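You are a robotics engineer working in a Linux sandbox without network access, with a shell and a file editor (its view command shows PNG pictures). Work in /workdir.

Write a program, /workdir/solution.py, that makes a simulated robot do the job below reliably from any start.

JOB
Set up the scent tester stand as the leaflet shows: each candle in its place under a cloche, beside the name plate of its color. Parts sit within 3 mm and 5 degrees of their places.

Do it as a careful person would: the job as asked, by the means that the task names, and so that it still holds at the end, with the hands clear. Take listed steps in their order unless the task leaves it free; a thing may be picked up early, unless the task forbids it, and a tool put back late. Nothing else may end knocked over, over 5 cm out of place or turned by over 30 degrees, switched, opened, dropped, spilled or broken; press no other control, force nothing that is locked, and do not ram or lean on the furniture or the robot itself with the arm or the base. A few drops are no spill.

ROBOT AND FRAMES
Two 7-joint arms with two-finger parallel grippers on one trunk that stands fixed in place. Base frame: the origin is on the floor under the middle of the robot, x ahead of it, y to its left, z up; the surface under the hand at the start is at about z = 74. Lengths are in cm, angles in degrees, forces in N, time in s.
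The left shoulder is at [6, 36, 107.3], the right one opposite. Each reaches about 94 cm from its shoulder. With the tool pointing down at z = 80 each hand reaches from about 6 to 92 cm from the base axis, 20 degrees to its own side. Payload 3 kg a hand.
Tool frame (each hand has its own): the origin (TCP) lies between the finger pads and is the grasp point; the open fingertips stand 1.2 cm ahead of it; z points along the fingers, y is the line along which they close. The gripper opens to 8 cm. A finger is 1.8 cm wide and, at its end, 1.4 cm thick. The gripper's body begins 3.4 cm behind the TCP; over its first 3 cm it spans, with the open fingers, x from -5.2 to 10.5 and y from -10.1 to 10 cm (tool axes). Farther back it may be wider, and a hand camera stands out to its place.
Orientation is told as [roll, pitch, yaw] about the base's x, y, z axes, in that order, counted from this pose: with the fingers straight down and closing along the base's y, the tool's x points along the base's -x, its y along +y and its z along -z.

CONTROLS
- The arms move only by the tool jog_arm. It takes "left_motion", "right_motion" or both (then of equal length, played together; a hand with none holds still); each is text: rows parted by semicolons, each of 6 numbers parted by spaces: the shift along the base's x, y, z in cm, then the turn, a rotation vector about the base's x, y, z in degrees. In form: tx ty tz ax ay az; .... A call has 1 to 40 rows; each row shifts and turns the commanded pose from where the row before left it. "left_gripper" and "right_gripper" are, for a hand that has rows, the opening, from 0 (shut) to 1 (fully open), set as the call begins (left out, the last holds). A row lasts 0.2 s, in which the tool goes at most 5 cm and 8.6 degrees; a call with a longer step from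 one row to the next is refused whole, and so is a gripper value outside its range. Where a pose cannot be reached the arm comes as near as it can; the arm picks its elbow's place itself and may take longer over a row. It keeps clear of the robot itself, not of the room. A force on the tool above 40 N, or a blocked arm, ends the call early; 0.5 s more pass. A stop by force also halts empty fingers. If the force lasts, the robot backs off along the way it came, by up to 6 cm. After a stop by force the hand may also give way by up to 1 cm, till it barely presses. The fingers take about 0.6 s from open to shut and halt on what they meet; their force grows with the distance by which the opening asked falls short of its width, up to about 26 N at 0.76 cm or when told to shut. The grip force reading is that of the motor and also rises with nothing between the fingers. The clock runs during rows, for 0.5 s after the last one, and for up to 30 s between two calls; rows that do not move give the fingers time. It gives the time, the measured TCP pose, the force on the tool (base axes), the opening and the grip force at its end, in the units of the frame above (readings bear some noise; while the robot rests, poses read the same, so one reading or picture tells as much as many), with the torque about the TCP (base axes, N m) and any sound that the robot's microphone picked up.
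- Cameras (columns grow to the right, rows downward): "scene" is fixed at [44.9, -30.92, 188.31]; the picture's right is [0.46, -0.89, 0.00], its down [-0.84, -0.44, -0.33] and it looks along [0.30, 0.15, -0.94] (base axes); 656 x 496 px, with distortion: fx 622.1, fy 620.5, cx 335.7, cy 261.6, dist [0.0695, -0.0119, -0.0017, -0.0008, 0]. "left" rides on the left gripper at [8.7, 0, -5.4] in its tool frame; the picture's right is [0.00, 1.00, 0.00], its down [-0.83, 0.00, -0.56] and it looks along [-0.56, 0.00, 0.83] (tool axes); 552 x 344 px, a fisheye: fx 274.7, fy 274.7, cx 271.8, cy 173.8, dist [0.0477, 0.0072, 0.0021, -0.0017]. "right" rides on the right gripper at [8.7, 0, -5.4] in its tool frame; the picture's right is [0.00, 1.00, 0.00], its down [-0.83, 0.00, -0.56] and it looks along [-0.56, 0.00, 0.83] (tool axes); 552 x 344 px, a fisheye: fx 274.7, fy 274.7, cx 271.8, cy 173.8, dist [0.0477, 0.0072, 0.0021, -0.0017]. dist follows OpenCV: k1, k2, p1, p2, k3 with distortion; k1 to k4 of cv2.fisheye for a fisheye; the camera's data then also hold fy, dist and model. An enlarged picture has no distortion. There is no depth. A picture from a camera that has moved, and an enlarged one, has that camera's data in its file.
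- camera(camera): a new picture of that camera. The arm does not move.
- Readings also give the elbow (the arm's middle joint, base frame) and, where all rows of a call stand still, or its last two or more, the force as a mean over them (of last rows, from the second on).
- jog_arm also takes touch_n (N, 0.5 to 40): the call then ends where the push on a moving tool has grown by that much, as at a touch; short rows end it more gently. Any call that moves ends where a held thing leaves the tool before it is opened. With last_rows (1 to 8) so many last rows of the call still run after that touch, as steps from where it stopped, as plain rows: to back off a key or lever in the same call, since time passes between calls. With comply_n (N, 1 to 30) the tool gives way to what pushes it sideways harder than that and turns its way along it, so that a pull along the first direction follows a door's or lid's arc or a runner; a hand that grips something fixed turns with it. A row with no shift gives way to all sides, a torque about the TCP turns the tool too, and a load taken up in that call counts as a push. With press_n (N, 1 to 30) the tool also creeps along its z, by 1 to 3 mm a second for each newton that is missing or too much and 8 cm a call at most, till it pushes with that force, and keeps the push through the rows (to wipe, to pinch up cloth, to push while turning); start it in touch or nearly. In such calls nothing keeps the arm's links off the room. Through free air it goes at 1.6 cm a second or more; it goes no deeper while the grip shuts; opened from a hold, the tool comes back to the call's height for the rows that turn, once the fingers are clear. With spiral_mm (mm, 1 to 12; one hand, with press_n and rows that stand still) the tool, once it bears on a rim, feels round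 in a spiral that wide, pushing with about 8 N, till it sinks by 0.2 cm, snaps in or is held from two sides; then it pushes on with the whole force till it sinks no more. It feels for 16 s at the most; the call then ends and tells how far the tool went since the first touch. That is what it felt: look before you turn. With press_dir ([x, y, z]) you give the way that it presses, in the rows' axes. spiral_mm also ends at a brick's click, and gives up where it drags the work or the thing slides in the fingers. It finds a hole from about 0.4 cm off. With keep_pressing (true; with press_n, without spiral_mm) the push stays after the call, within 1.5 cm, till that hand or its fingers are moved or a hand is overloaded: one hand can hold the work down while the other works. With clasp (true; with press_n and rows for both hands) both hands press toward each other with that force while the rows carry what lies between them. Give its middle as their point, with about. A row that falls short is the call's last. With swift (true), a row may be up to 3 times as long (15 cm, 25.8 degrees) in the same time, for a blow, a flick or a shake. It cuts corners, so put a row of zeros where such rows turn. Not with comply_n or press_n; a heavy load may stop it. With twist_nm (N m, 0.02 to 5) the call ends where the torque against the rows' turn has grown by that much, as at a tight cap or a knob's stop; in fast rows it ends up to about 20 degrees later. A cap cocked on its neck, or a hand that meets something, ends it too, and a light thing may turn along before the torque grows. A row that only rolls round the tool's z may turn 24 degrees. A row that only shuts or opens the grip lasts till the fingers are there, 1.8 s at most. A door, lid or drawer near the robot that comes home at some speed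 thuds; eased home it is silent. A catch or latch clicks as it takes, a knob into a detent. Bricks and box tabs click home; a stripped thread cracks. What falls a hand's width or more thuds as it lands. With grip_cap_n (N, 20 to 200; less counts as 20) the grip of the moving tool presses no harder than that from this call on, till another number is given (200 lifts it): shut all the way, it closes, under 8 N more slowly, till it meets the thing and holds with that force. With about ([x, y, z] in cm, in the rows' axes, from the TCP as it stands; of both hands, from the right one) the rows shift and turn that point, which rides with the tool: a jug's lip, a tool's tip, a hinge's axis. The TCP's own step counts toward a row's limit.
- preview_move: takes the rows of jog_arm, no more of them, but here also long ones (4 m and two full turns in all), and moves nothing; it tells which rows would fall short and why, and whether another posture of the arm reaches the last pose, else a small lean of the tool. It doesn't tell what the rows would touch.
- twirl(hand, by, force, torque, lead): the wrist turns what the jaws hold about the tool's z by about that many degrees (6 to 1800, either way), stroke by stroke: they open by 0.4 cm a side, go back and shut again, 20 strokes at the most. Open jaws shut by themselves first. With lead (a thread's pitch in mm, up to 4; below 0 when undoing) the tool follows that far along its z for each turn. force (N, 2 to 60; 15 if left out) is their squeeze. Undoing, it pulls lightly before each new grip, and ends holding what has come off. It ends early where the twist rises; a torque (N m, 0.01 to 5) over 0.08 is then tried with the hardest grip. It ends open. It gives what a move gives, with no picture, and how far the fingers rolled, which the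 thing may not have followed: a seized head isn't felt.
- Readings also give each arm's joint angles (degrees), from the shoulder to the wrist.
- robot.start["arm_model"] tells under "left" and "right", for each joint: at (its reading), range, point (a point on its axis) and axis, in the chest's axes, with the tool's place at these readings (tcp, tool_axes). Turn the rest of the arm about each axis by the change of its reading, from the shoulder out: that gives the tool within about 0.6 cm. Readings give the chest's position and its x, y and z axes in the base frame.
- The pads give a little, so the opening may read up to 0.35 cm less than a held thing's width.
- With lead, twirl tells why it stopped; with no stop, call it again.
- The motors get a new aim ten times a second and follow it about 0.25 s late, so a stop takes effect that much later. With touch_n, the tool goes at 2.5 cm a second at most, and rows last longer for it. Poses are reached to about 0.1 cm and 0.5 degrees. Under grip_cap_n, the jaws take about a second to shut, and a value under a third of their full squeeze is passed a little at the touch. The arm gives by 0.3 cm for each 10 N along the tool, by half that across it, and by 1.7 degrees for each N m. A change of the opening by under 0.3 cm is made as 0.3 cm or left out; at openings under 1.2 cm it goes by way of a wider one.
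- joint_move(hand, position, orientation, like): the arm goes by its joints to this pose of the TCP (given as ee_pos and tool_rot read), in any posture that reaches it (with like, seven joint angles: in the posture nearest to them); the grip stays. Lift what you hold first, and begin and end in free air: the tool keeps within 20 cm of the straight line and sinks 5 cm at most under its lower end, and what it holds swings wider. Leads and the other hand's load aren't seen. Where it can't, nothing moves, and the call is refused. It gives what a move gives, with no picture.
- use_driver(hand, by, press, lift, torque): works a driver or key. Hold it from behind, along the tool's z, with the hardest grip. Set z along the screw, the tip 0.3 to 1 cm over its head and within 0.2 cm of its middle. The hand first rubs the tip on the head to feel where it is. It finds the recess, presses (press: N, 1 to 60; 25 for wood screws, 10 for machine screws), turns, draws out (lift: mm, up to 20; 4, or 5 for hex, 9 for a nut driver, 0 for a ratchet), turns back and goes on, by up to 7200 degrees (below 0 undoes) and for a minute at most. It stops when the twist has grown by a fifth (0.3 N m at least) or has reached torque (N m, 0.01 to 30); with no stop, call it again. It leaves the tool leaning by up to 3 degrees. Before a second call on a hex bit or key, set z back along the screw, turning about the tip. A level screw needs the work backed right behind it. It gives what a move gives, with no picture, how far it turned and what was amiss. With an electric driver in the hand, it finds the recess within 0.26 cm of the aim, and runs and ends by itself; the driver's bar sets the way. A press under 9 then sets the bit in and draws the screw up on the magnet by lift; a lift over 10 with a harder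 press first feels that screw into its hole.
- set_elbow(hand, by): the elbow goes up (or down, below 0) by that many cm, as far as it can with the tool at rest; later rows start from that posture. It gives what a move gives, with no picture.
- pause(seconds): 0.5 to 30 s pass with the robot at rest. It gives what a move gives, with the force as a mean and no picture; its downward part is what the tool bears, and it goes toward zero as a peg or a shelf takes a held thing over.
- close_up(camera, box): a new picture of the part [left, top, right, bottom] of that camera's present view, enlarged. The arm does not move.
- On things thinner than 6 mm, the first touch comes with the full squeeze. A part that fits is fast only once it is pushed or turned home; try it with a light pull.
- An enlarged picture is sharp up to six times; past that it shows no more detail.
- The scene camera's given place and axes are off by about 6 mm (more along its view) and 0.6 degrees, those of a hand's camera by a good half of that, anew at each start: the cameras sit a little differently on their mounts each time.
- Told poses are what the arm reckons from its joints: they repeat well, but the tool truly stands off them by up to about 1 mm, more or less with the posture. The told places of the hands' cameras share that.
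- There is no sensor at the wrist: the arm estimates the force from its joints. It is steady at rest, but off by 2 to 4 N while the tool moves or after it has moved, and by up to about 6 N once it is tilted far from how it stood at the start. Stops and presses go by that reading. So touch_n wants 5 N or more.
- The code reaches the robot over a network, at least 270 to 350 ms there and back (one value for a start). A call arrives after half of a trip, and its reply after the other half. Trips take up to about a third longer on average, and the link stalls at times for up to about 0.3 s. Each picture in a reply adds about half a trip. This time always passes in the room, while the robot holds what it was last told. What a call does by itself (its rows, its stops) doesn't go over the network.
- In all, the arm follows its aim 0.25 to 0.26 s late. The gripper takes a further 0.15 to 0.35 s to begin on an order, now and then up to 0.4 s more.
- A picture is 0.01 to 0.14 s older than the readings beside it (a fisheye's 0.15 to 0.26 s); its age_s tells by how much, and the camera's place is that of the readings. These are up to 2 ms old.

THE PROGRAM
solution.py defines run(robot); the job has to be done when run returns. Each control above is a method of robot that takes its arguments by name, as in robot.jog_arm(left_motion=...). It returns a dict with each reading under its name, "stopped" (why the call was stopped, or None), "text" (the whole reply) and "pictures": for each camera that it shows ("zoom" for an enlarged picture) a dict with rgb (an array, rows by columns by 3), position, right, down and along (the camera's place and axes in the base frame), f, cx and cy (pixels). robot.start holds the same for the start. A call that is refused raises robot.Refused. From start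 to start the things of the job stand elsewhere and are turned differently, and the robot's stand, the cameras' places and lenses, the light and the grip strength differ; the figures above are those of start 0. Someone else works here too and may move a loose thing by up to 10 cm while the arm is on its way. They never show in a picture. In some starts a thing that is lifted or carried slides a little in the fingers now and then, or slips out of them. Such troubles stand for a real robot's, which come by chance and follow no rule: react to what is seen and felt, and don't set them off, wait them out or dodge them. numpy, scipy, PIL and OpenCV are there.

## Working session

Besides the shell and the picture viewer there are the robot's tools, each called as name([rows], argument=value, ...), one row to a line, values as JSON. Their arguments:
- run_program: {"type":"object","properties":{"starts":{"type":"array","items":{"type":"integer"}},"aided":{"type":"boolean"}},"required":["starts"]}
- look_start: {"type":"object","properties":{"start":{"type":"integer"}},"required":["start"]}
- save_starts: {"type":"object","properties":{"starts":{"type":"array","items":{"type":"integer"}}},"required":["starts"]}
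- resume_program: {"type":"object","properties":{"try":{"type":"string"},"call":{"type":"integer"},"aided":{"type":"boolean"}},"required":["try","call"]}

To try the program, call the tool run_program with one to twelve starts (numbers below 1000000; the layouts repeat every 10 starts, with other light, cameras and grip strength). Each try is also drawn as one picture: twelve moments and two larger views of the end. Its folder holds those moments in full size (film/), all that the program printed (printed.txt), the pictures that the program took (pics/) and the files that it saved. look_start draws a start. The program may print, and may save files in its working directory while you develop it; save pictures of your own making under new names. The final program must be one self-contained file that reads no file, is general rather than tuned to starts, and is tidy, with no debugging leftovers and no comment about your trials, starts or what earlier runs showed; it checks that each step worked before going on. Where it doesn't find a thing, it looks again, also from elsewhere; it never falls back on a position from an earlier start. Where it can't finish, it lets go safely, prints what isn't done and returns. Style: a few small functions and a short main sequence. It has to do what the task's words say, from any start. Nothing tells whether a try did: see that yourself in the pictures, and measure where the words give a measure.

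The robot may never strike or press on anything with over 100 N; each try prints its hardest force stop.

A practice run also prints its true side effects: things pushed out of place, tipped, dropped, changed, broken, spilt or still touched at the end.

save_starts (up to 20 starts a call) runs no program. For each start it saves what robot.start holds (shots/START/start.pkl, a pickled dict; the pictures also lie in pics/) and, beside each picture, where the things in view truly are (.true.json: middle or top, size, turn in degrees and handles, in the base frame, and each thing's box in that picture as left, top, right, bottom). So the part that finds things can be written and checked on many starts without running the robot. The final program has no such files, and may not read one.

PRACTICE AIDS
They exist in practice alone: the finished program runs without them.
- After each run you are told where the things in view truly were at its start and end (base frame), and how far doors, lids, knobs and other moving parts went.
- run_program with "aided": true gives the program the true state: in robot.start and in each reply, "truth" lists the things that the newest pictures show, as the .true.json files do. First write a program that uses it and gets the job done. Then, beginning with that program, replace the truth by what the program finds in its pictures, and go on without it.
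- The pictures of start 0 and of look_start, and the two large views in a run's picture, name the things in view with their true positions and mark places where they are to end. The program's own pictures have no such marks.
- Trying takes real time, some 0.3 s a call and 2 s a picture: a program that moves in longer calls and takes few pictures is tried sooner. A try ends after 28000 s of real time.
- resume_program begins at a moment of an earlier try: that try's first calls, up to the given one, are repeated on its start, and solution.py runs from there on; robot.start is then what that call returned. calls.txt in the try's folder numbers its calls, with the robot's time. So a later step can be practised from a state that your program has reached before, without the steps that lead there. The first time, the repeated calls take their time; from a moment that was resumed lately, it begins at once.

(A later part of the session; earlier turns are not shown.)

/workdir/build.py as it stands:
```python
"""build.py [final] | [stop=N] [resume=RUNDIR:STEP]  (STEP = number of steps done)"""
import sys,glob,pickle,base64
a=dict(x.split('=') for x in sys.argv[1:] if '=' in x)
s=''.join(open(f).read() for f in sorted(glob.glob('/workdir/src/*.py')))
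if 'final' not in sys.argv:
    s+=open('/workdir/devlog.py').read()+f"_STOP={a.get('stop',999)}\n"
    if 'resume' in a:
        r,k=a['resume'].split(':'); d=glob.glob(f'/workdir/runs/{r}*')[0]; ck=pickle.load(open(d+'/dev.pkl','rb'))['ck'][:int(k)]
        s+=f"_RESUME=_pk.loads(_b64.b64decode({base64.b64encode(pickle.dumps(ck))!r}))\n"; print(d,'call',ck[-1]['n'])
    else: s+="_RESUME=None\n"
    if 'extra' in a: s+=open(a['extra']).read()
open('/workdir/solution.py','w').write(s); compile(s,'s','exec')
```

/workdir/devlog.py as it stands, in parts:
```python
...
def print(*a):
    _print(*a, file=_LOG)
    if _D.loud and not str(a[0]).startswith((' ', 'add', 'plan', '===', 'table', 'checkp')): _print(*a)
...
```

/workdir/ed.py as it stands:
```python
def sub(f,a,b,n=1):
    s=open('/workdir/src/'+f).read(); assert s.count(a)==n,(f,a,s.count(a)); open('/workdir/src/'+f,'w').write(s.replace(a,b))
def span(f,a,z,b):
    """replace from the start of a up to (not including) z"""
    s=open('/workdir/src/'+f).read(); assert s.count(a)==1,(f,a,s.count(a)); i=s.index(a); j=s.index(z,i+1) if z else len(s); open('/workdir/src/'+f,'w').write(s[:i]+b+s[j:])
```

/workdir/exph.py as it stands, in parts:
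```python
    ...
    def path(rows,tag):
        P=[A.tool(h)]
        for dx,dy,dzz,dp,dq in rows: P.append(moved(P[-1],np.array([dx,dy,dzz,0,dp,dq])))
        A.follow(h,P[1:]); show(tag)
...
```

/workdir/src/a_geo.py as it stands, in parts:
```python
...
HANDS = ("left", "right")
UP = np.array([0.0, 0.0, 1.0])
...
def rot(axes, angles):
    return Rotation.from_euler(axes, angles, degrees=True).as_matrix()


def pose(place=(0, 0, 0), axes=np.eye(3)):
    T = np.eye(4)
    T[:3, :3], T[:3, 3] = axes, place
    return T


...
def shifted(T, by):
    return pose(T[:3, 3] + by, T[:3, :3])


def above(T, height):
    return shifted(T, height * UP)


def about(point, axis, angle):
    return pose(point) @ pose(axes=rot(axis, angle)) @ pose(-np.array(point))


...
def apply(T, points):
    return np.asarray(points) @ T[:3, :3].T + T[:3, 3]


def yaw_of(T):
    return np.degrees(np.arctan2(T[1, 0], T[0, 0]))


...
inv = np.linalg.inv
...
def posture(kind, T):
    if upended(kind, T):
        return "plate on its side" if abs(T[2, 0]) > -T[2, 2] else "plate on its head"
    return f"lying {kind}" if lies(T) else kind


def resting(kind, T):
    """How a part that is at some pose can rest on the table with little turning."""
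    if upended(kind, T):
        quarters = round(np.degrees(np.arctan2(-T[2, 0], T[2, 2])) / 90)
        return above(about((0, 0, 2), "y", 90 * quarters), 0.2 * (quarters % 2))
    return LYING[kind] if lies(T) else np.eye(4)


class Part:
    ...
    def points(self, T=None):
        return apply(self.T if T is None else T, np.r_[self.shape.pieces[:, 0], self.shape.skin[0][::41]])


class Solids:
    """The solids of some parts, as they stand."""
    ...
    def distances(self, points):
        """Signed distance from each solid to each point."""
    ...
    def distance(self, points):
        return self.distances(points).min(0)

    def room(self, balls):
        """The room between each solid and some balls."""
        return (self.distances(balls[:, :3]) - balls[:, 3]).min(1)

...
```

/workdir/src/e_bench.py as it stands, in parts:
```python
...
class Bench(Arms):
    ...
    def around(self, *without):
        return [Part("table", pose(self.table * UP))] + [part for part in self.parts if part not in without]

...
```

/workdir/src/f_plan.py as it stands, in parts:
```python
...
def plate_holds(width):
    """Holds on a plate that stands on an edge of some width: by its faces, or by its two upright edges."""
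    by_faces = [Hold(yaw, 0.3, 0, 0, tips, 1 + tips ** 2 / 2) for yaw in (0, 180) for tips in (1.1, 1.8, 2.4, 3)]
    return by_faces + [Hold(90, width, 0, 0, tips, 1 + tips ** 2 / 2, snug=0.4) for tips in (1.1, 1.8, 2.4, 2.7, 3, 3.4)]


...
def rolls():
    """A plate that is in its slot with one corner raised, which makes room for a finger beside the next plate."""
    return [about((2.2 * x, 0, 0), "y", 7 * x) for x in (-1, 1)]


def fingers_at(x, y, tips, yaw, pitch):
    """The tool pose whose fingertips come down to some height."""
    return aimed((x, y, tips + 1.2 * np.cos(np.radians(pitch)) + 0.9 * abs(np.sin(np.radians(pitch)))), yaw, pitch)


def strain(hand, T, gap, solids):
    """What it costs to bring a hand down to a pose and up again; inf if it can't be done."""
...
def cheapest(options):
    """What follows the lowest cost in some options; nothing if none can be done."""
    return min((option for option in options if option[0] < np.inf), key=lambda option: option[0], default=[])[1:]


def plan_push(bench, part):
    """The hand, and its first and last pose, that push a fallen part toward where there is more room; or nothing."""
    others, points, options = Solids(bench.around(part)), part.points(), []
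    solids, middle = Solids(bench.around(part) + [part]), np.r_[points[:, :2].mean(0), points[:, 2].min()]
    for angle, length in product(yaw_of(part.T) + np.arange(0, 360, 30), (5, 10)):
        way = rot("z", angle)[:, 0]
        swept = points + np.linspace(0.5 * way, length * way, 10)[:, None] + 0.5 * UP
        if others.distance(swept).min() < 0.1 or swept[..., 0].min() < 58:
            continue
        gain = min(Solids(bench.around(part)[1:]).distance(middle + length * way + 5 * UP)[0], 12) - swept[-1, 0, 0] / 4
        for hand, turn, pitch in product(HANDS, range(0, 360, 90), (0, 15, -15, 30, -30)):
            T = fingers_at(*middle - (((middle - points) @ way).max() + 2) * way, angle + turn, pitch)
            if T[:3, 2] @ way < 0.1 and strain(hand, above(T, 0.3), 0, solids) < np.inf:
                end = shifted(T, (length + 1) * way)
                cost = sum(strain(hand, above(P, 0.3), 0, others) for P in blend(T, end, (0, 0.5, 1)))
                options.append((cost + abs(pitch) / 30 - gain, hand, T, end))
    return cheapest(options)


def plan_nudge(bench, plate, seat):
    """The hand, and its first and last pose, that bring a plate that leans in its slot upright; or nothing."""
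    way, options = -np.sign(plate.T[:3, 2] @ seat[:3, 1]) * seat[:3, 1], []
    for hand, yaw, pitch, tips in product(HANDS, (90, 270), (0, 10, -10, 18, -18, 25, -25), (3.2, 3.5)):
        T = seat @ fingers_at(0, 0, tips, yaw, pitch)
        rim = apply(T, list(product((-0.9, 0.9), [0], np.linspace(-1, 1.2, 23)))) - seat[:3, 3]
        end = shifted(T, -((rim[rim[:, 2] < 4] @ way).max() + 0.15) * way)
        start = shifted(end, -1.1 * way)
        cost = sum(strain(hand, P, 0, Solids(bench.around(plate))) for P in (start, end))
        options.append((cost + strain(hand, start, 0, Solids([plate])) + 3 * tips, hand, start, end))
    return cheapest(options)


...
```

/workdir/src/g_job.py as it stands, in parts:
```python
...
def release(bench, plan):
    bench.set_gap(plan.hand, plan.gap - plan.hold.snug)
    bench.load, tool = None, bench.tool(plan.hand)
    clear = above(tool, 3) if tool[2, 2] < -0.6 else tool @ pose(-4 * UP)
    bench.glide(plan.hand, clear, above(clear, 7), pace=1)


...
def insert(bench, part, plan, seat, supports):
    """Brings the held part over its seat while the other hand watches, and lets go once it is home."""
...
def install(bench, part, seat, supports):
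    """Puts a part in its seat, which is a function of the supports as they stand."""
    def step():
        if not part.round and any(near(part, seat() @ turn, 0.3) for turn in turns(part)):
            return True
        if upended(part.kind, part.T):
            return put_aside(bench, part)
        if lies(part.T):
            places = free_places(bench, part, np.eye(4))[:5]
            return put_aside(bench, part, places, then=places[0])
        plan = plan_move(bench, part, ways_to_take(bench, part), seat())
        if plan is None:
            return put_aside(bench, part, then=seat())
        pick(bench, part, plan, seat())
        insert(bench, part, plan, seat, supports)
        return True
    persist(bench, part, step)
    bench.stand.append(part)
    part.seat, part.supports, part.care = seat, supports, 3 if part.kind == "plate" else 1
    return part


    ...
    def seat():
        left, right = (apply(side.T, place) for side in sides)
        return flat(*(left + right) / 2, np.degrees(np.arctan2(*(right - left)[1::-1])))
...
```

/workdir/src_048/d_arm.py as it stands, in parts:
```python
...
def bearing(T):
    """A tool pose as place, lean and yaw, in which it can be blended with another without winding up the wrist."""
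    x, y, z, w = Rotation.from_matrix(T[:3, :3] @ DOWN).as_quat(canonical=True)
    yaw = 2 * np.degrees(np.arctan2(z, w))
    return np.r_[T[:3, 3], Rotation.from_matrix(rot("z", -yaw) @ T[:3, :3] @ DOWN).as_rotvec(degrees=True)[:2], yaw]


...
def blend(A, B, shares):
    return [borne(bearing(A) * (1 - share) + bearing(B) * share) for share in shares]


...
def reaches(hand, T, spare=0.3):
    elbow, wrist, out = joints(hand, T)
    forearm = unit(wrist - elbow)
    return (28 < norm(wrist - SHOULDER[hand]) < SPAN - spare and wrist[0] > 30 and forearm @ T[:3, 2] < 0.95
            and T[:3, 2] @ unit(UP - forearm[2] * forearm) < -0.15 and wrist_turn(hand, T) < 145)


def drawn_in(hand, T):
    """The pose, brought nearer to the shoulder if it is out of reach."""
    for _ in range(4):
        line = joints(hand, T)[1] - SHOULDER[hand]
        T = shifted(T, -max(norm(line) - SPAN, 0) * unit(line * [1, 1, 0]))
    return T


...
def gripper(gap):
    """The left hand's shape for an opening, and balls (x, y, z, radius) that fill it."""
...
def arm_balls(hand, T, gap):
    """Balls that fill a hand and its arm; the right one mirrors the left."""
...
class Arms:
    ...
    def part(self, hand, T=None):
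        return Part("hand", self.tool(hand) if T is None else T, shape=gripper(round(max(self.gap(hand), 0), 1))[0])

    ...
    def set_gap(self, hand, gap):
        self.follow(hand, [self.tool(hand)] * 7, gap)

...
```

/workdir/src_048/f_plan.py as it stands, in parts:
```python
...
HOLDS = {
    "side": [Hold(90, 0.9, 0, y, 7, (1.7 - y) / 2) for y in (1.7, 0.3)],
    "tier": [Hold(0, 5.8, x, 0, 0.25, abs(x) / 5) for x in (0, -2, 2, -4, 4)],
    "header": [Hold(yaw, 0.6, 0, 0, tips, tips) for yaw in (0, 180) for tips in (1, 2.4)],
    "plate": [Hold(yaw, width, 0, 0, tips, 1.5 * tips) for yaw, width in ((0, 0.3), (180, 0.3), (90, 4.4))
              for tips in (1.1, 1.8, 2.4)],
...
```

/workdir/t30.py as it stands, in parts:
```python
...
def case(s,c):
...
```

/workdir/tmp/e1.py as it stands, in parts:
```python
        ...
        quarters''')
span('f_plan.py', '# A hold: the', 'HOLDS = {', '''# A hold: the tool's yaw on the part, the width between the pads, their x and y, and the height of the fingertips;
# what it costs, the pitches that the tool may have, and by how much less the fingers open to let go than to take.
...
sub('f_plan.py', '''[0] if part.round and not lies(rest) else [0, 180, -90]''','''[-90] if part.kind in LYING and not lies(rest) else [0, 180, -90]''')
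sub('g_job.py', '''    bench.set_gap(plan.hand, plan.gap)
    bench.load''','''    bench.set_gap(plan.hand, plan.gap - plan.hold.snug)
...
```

```bash
cd /workdir; cat > t31.py <<'E'
from t30 import *
import collections
def why2(b,p,loose=True):
    others=[o for o in b.around(p) if loose or not (o.round and o not in b.stand)]+[Part('plate',p.T)]; S=Solids(others); own=[q for q in others for _ in q.shape.solids]; res=[]; far=0
    rest=resting('plate',p.T)
    for hand in HANDS:
      for hold in HOLDS[posture('plate',p.T)]:
        for pitch in hold.pitches:
            P0=p.T@inv(rest)@fingers_at(hold.x,hold.y,hold.tips,hold.yaw,pitch); gap=max(hold.width+.8,2)
            if not reaches(hand,P0,.1): far+=1; continue
            w=[]
            for i,P in enumerate([above(P0,d) for d in (0,1.5,4,8,12)]):
                B=arm_balls(hand,drawn_in(hand,P),gap); D=S.distances(B[:,:3])-B[:,3]; k,j=np.unravel_index(D.argmin(),D.shape)
                w.append((round(float(D.min()),2),own[k].name,i,apply(inv(P),B[j,:3]).round(1).tolist()))
            res.append((*min(w),hand[0],hold[:5],pitch,bearing(P0).round()[3:].tolist()))
    print('  far',far,'n',len(res))
    for r in sorted(res)[::-1][:4]: print('  ',r)
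for s,c in [(272,'yellow'),(274,'pink'),(275,'pink'),(276,'green'),(278,'green'),(279,'green'),(280,'purple')]:
    b,p=case(s,c); print(s,c,apply(p.T,[0,0,2]).round(1),p.T[:3,1].round(2),p.T[:3,2].round(2),'base',b.stand[0].T[:2,3].round(1)); why2(b,p,False)
E
python t31.py
```

```text
272 yellow [77.3 11.8 75.2] [ 0.45 -0.   -0.89] [-0. -1.  0.] base [66.7 -9.3]
  far 195 n 173
   (-0.44, 'table', 0, [0.6, -3.7, 0.9], 'l', (90, 4.4, 0, 2, 0.08), 30, [28.0, -28.0, -97.0])
   (-0.44, 'table', 0, [0.6, -3.7, 0.9], 'l', (90, 4.4, 0, 0, 0.08), 35, [29.0, -32.0, -99.0])
   (-0.44, 'table', 0, [0.6, -3.8, 0.9], 'l', (90, 4.4, 0, 1, 0.08), 35, [29.0, -32.0, -99.0])
   (-0.45, 'table', 0, [0.6, -3.7, 0.9], 'l', (90, 4.4, 0, -1, 0.08), 35, [29.0, -32.0, -99.0])
274 pink [91.2 11.8 74.1] [-0.01 -0.01 -1.  ] [-0.07 -1.    0.01] base [ 67. -14.]
  far 365 n 3
   (-0.93, 'yellow plate', 0, [7.9, 0.6, -6.4], 'l', (180, 4, 2, 0, 0.08), 30, [-1.0, -30.0, -4.0])
   (-1.22, 'plate rack', 0, [9.2, 0.6, -5.4], 'l', (180, 4, 2, 0, 0.08), 35, [-1.0, -35.0, -4.0])
   (-1.22, 'plate rack', 0, [9.1, 0.6, -5.4], 'l', (180, 4, 1, 0, 0.08), 35, [-1.0, -35.0, -4.0])
275 pink [71.   6.6 76.6] [ 0.08  0.28 -0.96] [ 0.97 -0.24  0.01] base [66.7 -8.8]
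  far 99 n 269
   (-0.2, 'tier', 0, [-4.4, 1.0, -5.0], 'l', (0, 4, -2, 0, 0.08), 35, [0.0, -18.0, -104.0])
   (-0.29, 'tier', 0, [7.9, 0.6, -5.4], 'l', (180, 4, -2, 0, 0.08), -25, [-0.0, 8.0, 76.0])
   (-0.58, 'tier', 0, [7.9, 0.6, -5.4], 'l', (180, 4, -1, 0, 0.08), -25, [-0.0, 8.0, 76.0])
   (-0.76, 'tier', 0, [-4.4, 1.0, -5.0], 'l', (0, 4, -2, 0, 0.08), 30, [0.0, -13.0, -104.0])
276 green [75.2  8.9 74.1] [-0.   -0.01 -1.  ] [-0.97  0.24 -0.  ] base [66.8 -9.2]
  far 195 n 173
   (-0.43, 'plate rack', 0, [0.6, 3.5, 0.5], 'l', (180, 4, -1, 0, 0.08), 18, [0.0, -18.0, -104.0])
   (-0.47, 'purple plate', 0, [1.4, 4.2, -4.3], 'l', (180, 4, -1, 0, 0.08), 25, [0.0, -25.0, -104.0])
   (-0.6, 'purple plate', 0, [1.4, 4.2, -4.3], 'l', (180, 4, -2, 0, 0.08), 25, [0.0, -25.0, -104.0])
   (-0.66, 'header', 4, [-4.4, 1.0, -5.0], 'l', (180, 4, -1, 0, 0.08), 10, [0.0, -10.0, -104.0])
278 green [86.2  0.6 73.9] [ 0.15  0.03 -0.99] [-0.98 -0.11 -0.15] base [ 66.7 -22. ]
  far 354 n 14
   (-0.87, 'plate rack', 0, [-0.6, 2.9, 0.9], 'r', (270, 4.4, 0, 2, 0.08), 18, [1.0, -27.0, 6.0])
   (-0.97, 'tier', 0, [7.6, -4.5, -20.7], 'r', (270, 4.4, 0, 1, 0.08), 25, [1.0, -34.0, 6.0])
   (-1.05, 'table', 0, [10.4, -0.6, -5.4], 'l', (270, 4.4, 0, 2, 0.08), 25, [1.0, -34.0, 6.0])
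   (-1.11, 'tier', 0, [7.4, -4.7, -20.7], 'r', (270, 4.4, 0, 2, 0.08), 25, [1.0, -34.0, 6.0])
279 green [84.4  6.1 77.2] [ 1.   -0.02  0.  ] [0.02 0.97 0.26] base [ 66.7 -14.3]
  far 230 n 22
   (-1.16, 'header', 1, [0.0, 0.0, -17.0], 'l', (90, 4, 0, 0, 1.1), 35, [16.0, -34.0, -6.0])
   (-1.34, 'header', 1, [-0.0, 0.0, -17.0], 'l', (90, 4, 0, 0, 1.8), 35, [16.0, -34.0, -6.0])
   (-1.5, 'header', 1, [-0.0, 0.0, -17.0], 'l', (90, 4, 0, 0, 2.4), 35, [16.0, -34.0, -6.0])
   (-1.5, 'header', 0, [0.0, 0.0, -17.0], 'l', (90, 4, 0, 0, 1.8), 25, [15.0, -25.0, -5.0])
280 purple [76.6  2.2 75.1] [ 0.34 -0.02 -0.94] [-0.04 -1.    0.01] base [ 66.8 -14.3]
  far 153 n 215
   (-0.15, 'table', 0, [0.6, -3.8, 0.9], 'l', (90, 4.4, 0, 1, 0.08), 30, [21.0, -29.0, -97.0])
   (-0.16, 'table', 0, [0.6, -3.8, 0.9], 'l', (90, 4.4, 0, 0, 0.08), 30, [21.0, -29.0, -97.0])
   (-0.17, 'table', 0, [0.6, -3.8, 0.9], 'l', (90, 4.4, 0, 0, 0.08), 25, [21.0, -25.0, -97.0])
   (-0.17, 'table', 0, [0.6, -3.8, 0.9], 'l', (90, 4.4, 0, -1, 0.08), 30, [21.0, -29.0, -97.0])
```

```bash
cd /workdir; cat > t32.py <<'E'
from t30 import *
def dbg(bench,part):
    oth=bench.around(part); others, points = Solids(oth), part.points(); own=[q for q in oth+[part] for _ in q.shape.solids]
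    solids, middle = Solids(oth + [part]), np.r_[points[:, :2].mean(0), points[:, 2].min()]
    for angle in yaw_of(part.T) + np.arange(0, 360, 30):
        way = rot("z", angle)[:, 0]; length=5
        swept = points + np.linspace(0.5 * way, length * way, 10)[:, None] + 0.5 * UP
        if others.distance(swept).min() < 0.1: continue
        res=[]
        for hand, turn, pitch in product(HANDS, range(0, 360, 30), (0, 15, -15, 30, -30,45,-45)):
            T = fingers_at(*middle - (((middle - points) @ way).max() + 2) * way, angle + turn, pitch)
            if T[:3, 2] @ way < 0.1 and reaches(hand,T,.1):
                w=[]
                for i,P in enumerate([above(T,d+.3) for d in (0,1.5,4,8,12)]):
                    B=arm_balls(hand,drawn_in(hand,P),0); D=solids.distances(B[:,:3])-B[:,3]; k,j=np.unravel_index(D.argmin(),D.shape)
                    w.append((round(float(D.min()),2),own[k].name,i,apply(inv(P),B[j,:3]).round(1).tolist()))
                res.append((*min(w),hand[0],turn,pitch))
        print('   way',way[:2].round(1),len(res),sorted(res)[-1:] )
for s,c in [(272,'yellow'),(274,'pink'),(275,'pink'),(276,'green'),(278,'green'),(280,'purple')]:
    b,p=case(s,c); print(s,c)
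    for o in [o for o in b.parts if o.round and o not in b.stand]: b.parts.remove(o)
    dbg(b,p)
E
python t32.py
```

```text
272 yellow
   way [-1. -0.] 38 [(-0.67, 'plate rack', 0, [-0.6, -1.2, 0.9], 'l', 300, -45)]
   way [-0.9 -0.5] 32 [(-0.67, 'plate rack', 0, [-0.6, -1.1, 0.9], 'l', 270, -45)]
   way [-0.5 -0.9] 26 [(-0.68, 'plate rack', 0, [0.6, -1.2, 0.9], 'l', 150, 30)]
   way [ 0. -1.] 32 [(0.04, 'plate rack', 0, [-0.6, 1.2, 0.5], 'l', 90, -15)]
   way [-0.  1.] 31 [(-0.3, 'plate rack', 0, [0.6, 1.2, 0.5], 'l', 150, 15)]
   way [-0.5  0.9] 35 [(-0.36, 'plate rack', 0, [-0.6, -1.2, 0.5], 'l', 330, -45)]
   way [-0.9  0.5] 26 [(-0.67, 'plate rack', 0, [-0.6, -1.2, 0.9], 'l', 330, -45)]
274 pink
   way [-0.6 -0.8] 0 []
   way [-0.1 -1. ] 1 [(-2.62, 'table', 0, [10.4, -0.6, -5.4], 'l', 90, 45)]
   way [ 0.4 -0.9] 4 [(0.44, 'table', 0, [-0.6, -1.1, 0.9], 'l', 270, -30)]
   way [ 0.8 -0.6] 0 []
   way [ 1.  -0.1] 0 []
   way [0.9 0.4] 2 [(-0.68, 'yellow plate', 0, [-1.4, 5.9, -4.3], 'l', 90, -45)]
   way [0.6 0.8] 1 [(-2.62, 'table', 0, [10.4, -0.6, -5.4], 'l', 270, 45)]
   way [0.1 1. ] 0 []
   way [-0.4  0.9] 0 []
275 pink
   way [1.  0.3] 70 [(-0.67, 'tier', 1, [0.6, 1.1, 0.0], 'r', 90, -15)]
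   way [0.7 0.7] 67 [(-0.83, 'tier', 0, [-0.2, 1.5, -1.9], 'r', 90, -30)]
   way [0.2 1. ] 63 [(-0.9, 'tier', 0, [-1.4, 7.6, -4.3], 'l', 30, -45)]
   way [-0.3  1. ] 61 [(-1.22, 'side', 0, [1.4, -2.5, -4.3], 'l', 330, -45)]
   way [-0.7  0.7] 65 [(-0.92, 'side', 2, [7.9, -0.6, -7.3], 'l', 300, -45)]
   way [-1.   0.2] 63 [(-0.54, 'side', 2, [7.9, -0.6, -7.3], 'l', 270, -30)]
276 green
   way [-0.3  1. ] 41 [(-1.22, 'side', 2, [-4.4, -1.0, -5.0], 'l', 180, 30)]
   way [-0.7  0.7] 46 [(-0.58, 'base', 0, [0.2, 1.2, 0.9], 'l', 330, -45)]
   way [-1.   0.2] 45 [(-0.74, 'plate rack', 0, [-0.6, -1.2, 0.9], 'l', 300, -45)]
   way [-1.  -0.3] 34 [(-0.75, 'plate rack', 0, [0.6, -1.2, 0.9], 'l', 90, 30)]
278 green
280 purple
   way [-1.  0.] 26 [(-0.5, 'yellow plate', 0, [-4.4, 1.0, -7.1], 'l', 270, -45)]
   way [0. 1.] 36 [(-1.13, 'header', 2, [10.4, 0.6, -6.3], 'l', 0, -30)]
   way [-0.5  0.9] 29 [(-0.78, 'base', 0, [-0.2, 1.1, 0.9], 'l', 330, -45)]
   way [-0.8  0.5] 27 [(-1.28, 'side', 3, [0.0, -4.2, -6.1], 'r', 180, 30)]
```

```bash
cd /workdir; cat > tmp/e2.py <<'E'
import sys; sys.path.insert(0,'/workdir')
from ed import *
span('f_plan.py','def plan_push','def plan_nudge','''def plan_push(bench, part):
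    """The hand, and its first and last pose, that push a fallen part toward where there is more room; or nothing."""
    others, things, points, options = Solids(bench.around(part)), Solids(bench.around(part)[1:]), part.points(), []
    solids, middle = Solids(bench.around(part) + [part]), points.mean(0)
    for angle, length, offset in product(yaw_of(part.T) + np.arange(0, 360, 30), (4, 9), (0, -1.5, 1.5)):
        way, aside = rot("z", angle).T[:2]
        swept = points + np.linspace(0.5 * way, length * way, 10)[:, None] + 0.5 * UP
        if others.distance(swept).min() < 0.1 or swept[..., 0].min() < 58:
            continue
        gain = min(things.distance(middle + length * way + 5 * UP)[0], 12) - swept[-1, 0, 0] / 4 - abs(offset)
        rear = min(points[np.abs((points - middle) @ aside - offset) < 1], key=lambda point: point @ way)
        spot = (middle + offset * aside + ((rear - middle) @ way) * way)[:2]
        tips = max(points[:, 2].min(), rear[2] - 0.5) if part.kind == "plate" else points[:, 2].min()
        for hand, turn, pitch, back in product(HANDS, range(0, 360, 90), (0, 15, -15, 30, -30, -45), (1.2, 2)):
            T = fingers_at(*spot - back * way[:2], tips, angle + turn, pitch)
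            if T[:3, 2] @ way < 0.1 and strain(hand, above(T, 0.3), 0, solids) < np.inf:
                end = shifted(T, (length + back - 1) * way)
                cost = sum(strain(hand, above(P, 0.3), 0, others) for P in blend(T, end, (0, 0.5, 1)))
                options.append((cost + abs(pitch) / 30 - back - gain, hand, T, end))
    return cheapest(options)


''')
E
python tmp/e2.py; cat > t33.py <<'E'
from t30 import *
for s,c in [(272,'yellow'),(274,'pink'),(275,'pink'),(276,'green'),(278,'green'),(280,'purple'),(273,'yellow'),(277,'purple')]:
    b,p=case(s,c); t=time.time()
    for o in [o for o in b.parts if o.round and o not in b.stand and Solids([p]).distance(o.points()).min()<3]: b.parts.remove(o)
    r=plan_push(b,p); print(s,c,apply(p.T,[0,0,2]).round(1),r and (r[0],bearing(r[1]).round(1),r[2][:3,3].round(1)),round(time.time()-t,1))
E
python t33.py
```

```text
272 yellow [77.3 11.8 75.2] ('left', array([ 81.3,  11.6,  76.8,   0. ,   0. , -90. ]), array([71.3, 11.6, 76.8])) 10.3
274 pink [91.2 11.8 74.1] [] 1.0
275 pink [71.   6.6 76.6] ('left', array([ 66.8,   6.9,  77.6,   0. , -30. , -73.9]), array([76.4,  9.6, 77.6])) 4.1
276 green [75.2  8.9 74.1] [] 1.0
278 green [86.2  0.6 73.9] [] 0.2
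280 purple [76.6  2.2 75.1] [] 1.3
273 yellow [74.5  6.2 74.2] ('left', array([ 75.4,   2.3,  75.5,  -0. , -30. , -77.5]), array([73.2, 12.1, 75.5])) 5.8
277 purple [ 65.5 -16.7  79.9] ('right', array([ 66.2, -21.5,  81. ,  -0. , -15. ,   9. ]), array([ 64.6, -11.6,  81. ])) 10.6
```

```bash
cd /workdir; cat mk.sh; python build.py; sh mk.sh 0 7 2>&1 | tail -8 | cut -c1-200; grep -h "^plan .* plate" /tmp/mock0/log.txt /tmp/mock7/log.txt | cut -c1-200
```

```text
export OMP_NUM_THREADS=1 OPENBLAS_NUM_THREADS=1
printf '%s\n' "$@" | xargs -P2 -I{} sh -c 'timeout 280 python /workdir/mock.py {} > /tmp/mock{}.out 2>&1'
for n in "$@"; do echo "--- $n: $(grep -v checkpoints /tmp/mock$n.out | tail -3) $(grep -o 'cpu=.*' /tmp/mock$n.out)"; done
--- 0: Nudge pink plate ('right', array([ 68.15, -16.71,  88.16,   0.  , -25.  ,   0.  ]), array([ 69.25, -16.71,  88.16]))
Nudge yellow plate ('right', array([ 68.15, -11.11,  88.16,   0.  , -25.  ,   0.  ]), array([ 69.25, -11.11,  88.16]))
The stand is set up. 
--- 7: Nudge pink plate ('right', array([ 72.49, -21.85,  88.56,   0.  , -25.  ,   0.  ]), array([ 71.39, -21.85,  88.56]))
Nudge yellow plate ('right', array([ 72.49, -16.25,  88.56,   0.  , -25.  ,   0.  ]), array([ 71.39, -16.25,  88.56]))
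The stand is set up. 
plan green plate ->[ 64.   -16.71  78.69] left cost 4.78 (90.0, 4.4, 0.0, 0.0, 1.1, 1.6) tool0 [ 84.29   5.25  76.91  -0.   -18.    -0.69] tool1 [ 64.   -16.71  81.21  -0.   -18.     0.  ] 0.1s
plan purple plate ->[ 64.   -11.11  78.69] left cost 4.49 (0.0, 0.3, 0.0, 0.0, 1.8, 2.62) tool0 [ 79.54   5.68  77.53   0.   -10.   -89.8 ] tool1 [ 64.   -11.11  81.83  -0.   -10.   -90.  ] 0.3s
plan pink plate ->[ 70.72 -16.71  83.49] left cost 3.92 (90.0, 4.4, 0.0, 0.0, 1.1, 1.6) tool0 [ 84.7   12.23  76.91  -0.   -18.    -0.57] tool1 [ 70.72 -16.71  86.01  -0.   -18.     0.  ] 0.1s
plan yellow plate ->[ 70.72 -11.11  83.49] left cost 11.30 (90.0, 4.4, 0.0, 0.0, 3.0, 5.5) tool0 [ 79.57  12.41  78.81  -0.   -18.    -0.79] tool1 [ 70.72 -10.55  88.15  -7.12 -17.91   1.11] 0.4s
plan green plate ->[ 64.   -21.85  78.79] left cost 6.42 (90.0, 4.4, 0.0, 0.0, 1.8, 2.62) tool0 [ 84.3    0.24  77.76   0.   -25.     0.12] tool1 [ 64.   -21.85  82.06   0.   -25.     0.  ] 0.0s
plan purple plate ->[ 64.   -16.25  78.79] left cost 5.01 (0.0, 0.3, 0.0, 0.0, 1.8, 2.62) tool0 [ 79.42   0.59  77.71   0.   -18.   -90.44] tool1 [ 64.   -16.25  82.01   0.   -18.   -90.  ] 0.1s
plan pink plate ->[ 70.72 -21.85  83.59] left cost 5.57 (90.0, 4.4, 0.0, 0.0, 1.1, 1.6) tool0 [ 84.61   7.24  77.09   0.   -35.    -0.62] tool1 [ 70.72 -21.85  86.19   0.   -35.     0.  ] 0.1s
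plan yellow plate ->[ 70.72 -16.25  83.59] left cost 11.33 (90.0, 4.4, 0.0, 0.0, 3.0, 5.5) tool0 [ 79.03   6.97  78.91  -0.   -18.    -0.77] tool1 [ 70.72 -15.7   88.24  -7.12 -17.91   1.11] 0.4s
```

```bash
cd /workdir; cat > t34.py <<'E'
from dv import *
pink=Part('plate',pose((5.6,0,0))); S=Solids([pink])
for th in (7,8):
  for tips in (2.2,2.4,2.7,3.0):
    out=[]
    for pitch in (0,-18,-30):
      for gap in (4.35,4.8):
        T=about((-2.2,0,0),'y',-th)@fingers_at(0,0,tips,90,pitch)
        B=gripper(gap)[1]; B=np.c_[apply(T,B[:,:3]),B[:,3]]
        c=apply(T,[(x,s*(gap/2+1.4),z) for x in np.linspace(-.9,.9,19) for s in(-1,1) for z in np.linspace(-.7,1.2,20)])
        out.append((round(float(S.room(B).min()),2),round(float(S.distance(c).min()),2)))
    print(th,tips,out)
E
python t34.py
```

```text
7 2.2 [(0.12, 0.14), (-0.1, -0.09), (0.15, 0.15), (-0.08, -0.07), (0.13, 0.14), (-0.09, -0.07)]
7 2.4 [(0.15, 0.16), (-0.07, -0.06), (0.17, 0.18), (-0.05, -0.05), (0.16, 0.16), (-0.06, -0.06)]
7 2.7 [(0.18, 0.2), (-0.04, -0.03), (0.21, 0.21), (-0.02, -0.01), (0.2, 0.2), (-0.03, -0.02)]
7 3.0 [(0.22, 0.23), (-0.0, 0.01), (0.25, 0.25), (0.04, 0.03), (0.23, 0.24), (0.02, 0.02)]
8 2.2 [(0.18, 0.19), (-0.04, -0.04), (0.2, 0.2), (-0.02, -0.02), (0.19, 0.19), (-0.03, -0.03)]
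8 2.4 [(0.21, 0.22), (-0.01, -0.01), (0.23, 0.23), (0.01, 0.01), (0.22, 0.22), (-0.0, -0.0)]
8 2.7 [(0.25, 0.26), (0.03, 0.03), (0.27, 0.27), (0.05, 0.05), (0.26, 0.26), (0.04, 0.04)]
8 3.0 [(0.29, 0.3), (0.07, 0.08), (0.33, 0.32), (0.13, 0.09), (0.32, 0.3), (0.12, 0.08)]
```

```bash
cd /workdir; cat > tmp/e3.py <<'E'
import sys; sys.path.insert(0,'/workdir')
from ed import *
sub('f_plan.py','snug=0.4) for tips in (1.1, 1.8, 2.4, 2.7, 3, 3.4)]','snug=0.55) for tips in (1.1, 1.8, 2.4, 3, 3.4)]')
sub('f_plan.py','return [about((2.2 * x, 0, 0), "y", 7 * x) for x in (-1, 1)]','return [pose((0.05 * x, 0, 0)) @ about((2.2 * x, 0, 0), "y", 7 * x) for x in (-1, 1)]')
sub('g_job.py','bench.set_gap(plan.hand, plan.gap - plan.hold.snug)','bench.set_gap(plan.hand, max(plan.gap - plan.hold.snug, bench.gap(plan.hand) + 0.35))')
sub('g_job.py','''    part.seat, part.supports, part.care = seat, supports, 3 if part.kind == "plate" else 1
''','''    part.seat, part.supports = seat, supports
    if part.kind == "plate":
        part.T, part.care = seat(), 3  # its slot tells its place better than pictures do
''')
E
python tmp/e3.py; python build.py; sh mk.sh 0 7 2>&1 | grep -v Nudge | cut -c1-200; grep -h "^plan yellow plate" /tmp/mock0/log.txt /tmp/mock7/log.txt | cut -c1-200; cp -r src src_049
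```

```text
The stand is set up. 
The stand is set up. 
plan yellow plate ->[ 70.72 -11.11  83.49] left cost 9.65 (90.0, 4.4, 0.0, 0.0, 2.4, 3.88) tool0 [ 79.57  12.41  78.21  -0.   -18.    -0.79] tool1 [ 70.72 -10.57  87.55  -7.12 -17.91   1.11] 0.5s
plan yellow plate ->[ 70.72 -16.25  83.59] left cost 9.67 (90.0, 4.4, 0.0, 0.0, 2.4, 3.88) tool0 [ 79.03   6.97  78.31  -0.   -18.    -0.77] tool1 [ 70.72 -15.72  87.65  -7.12 -17.91   1.11] 0.5s
```

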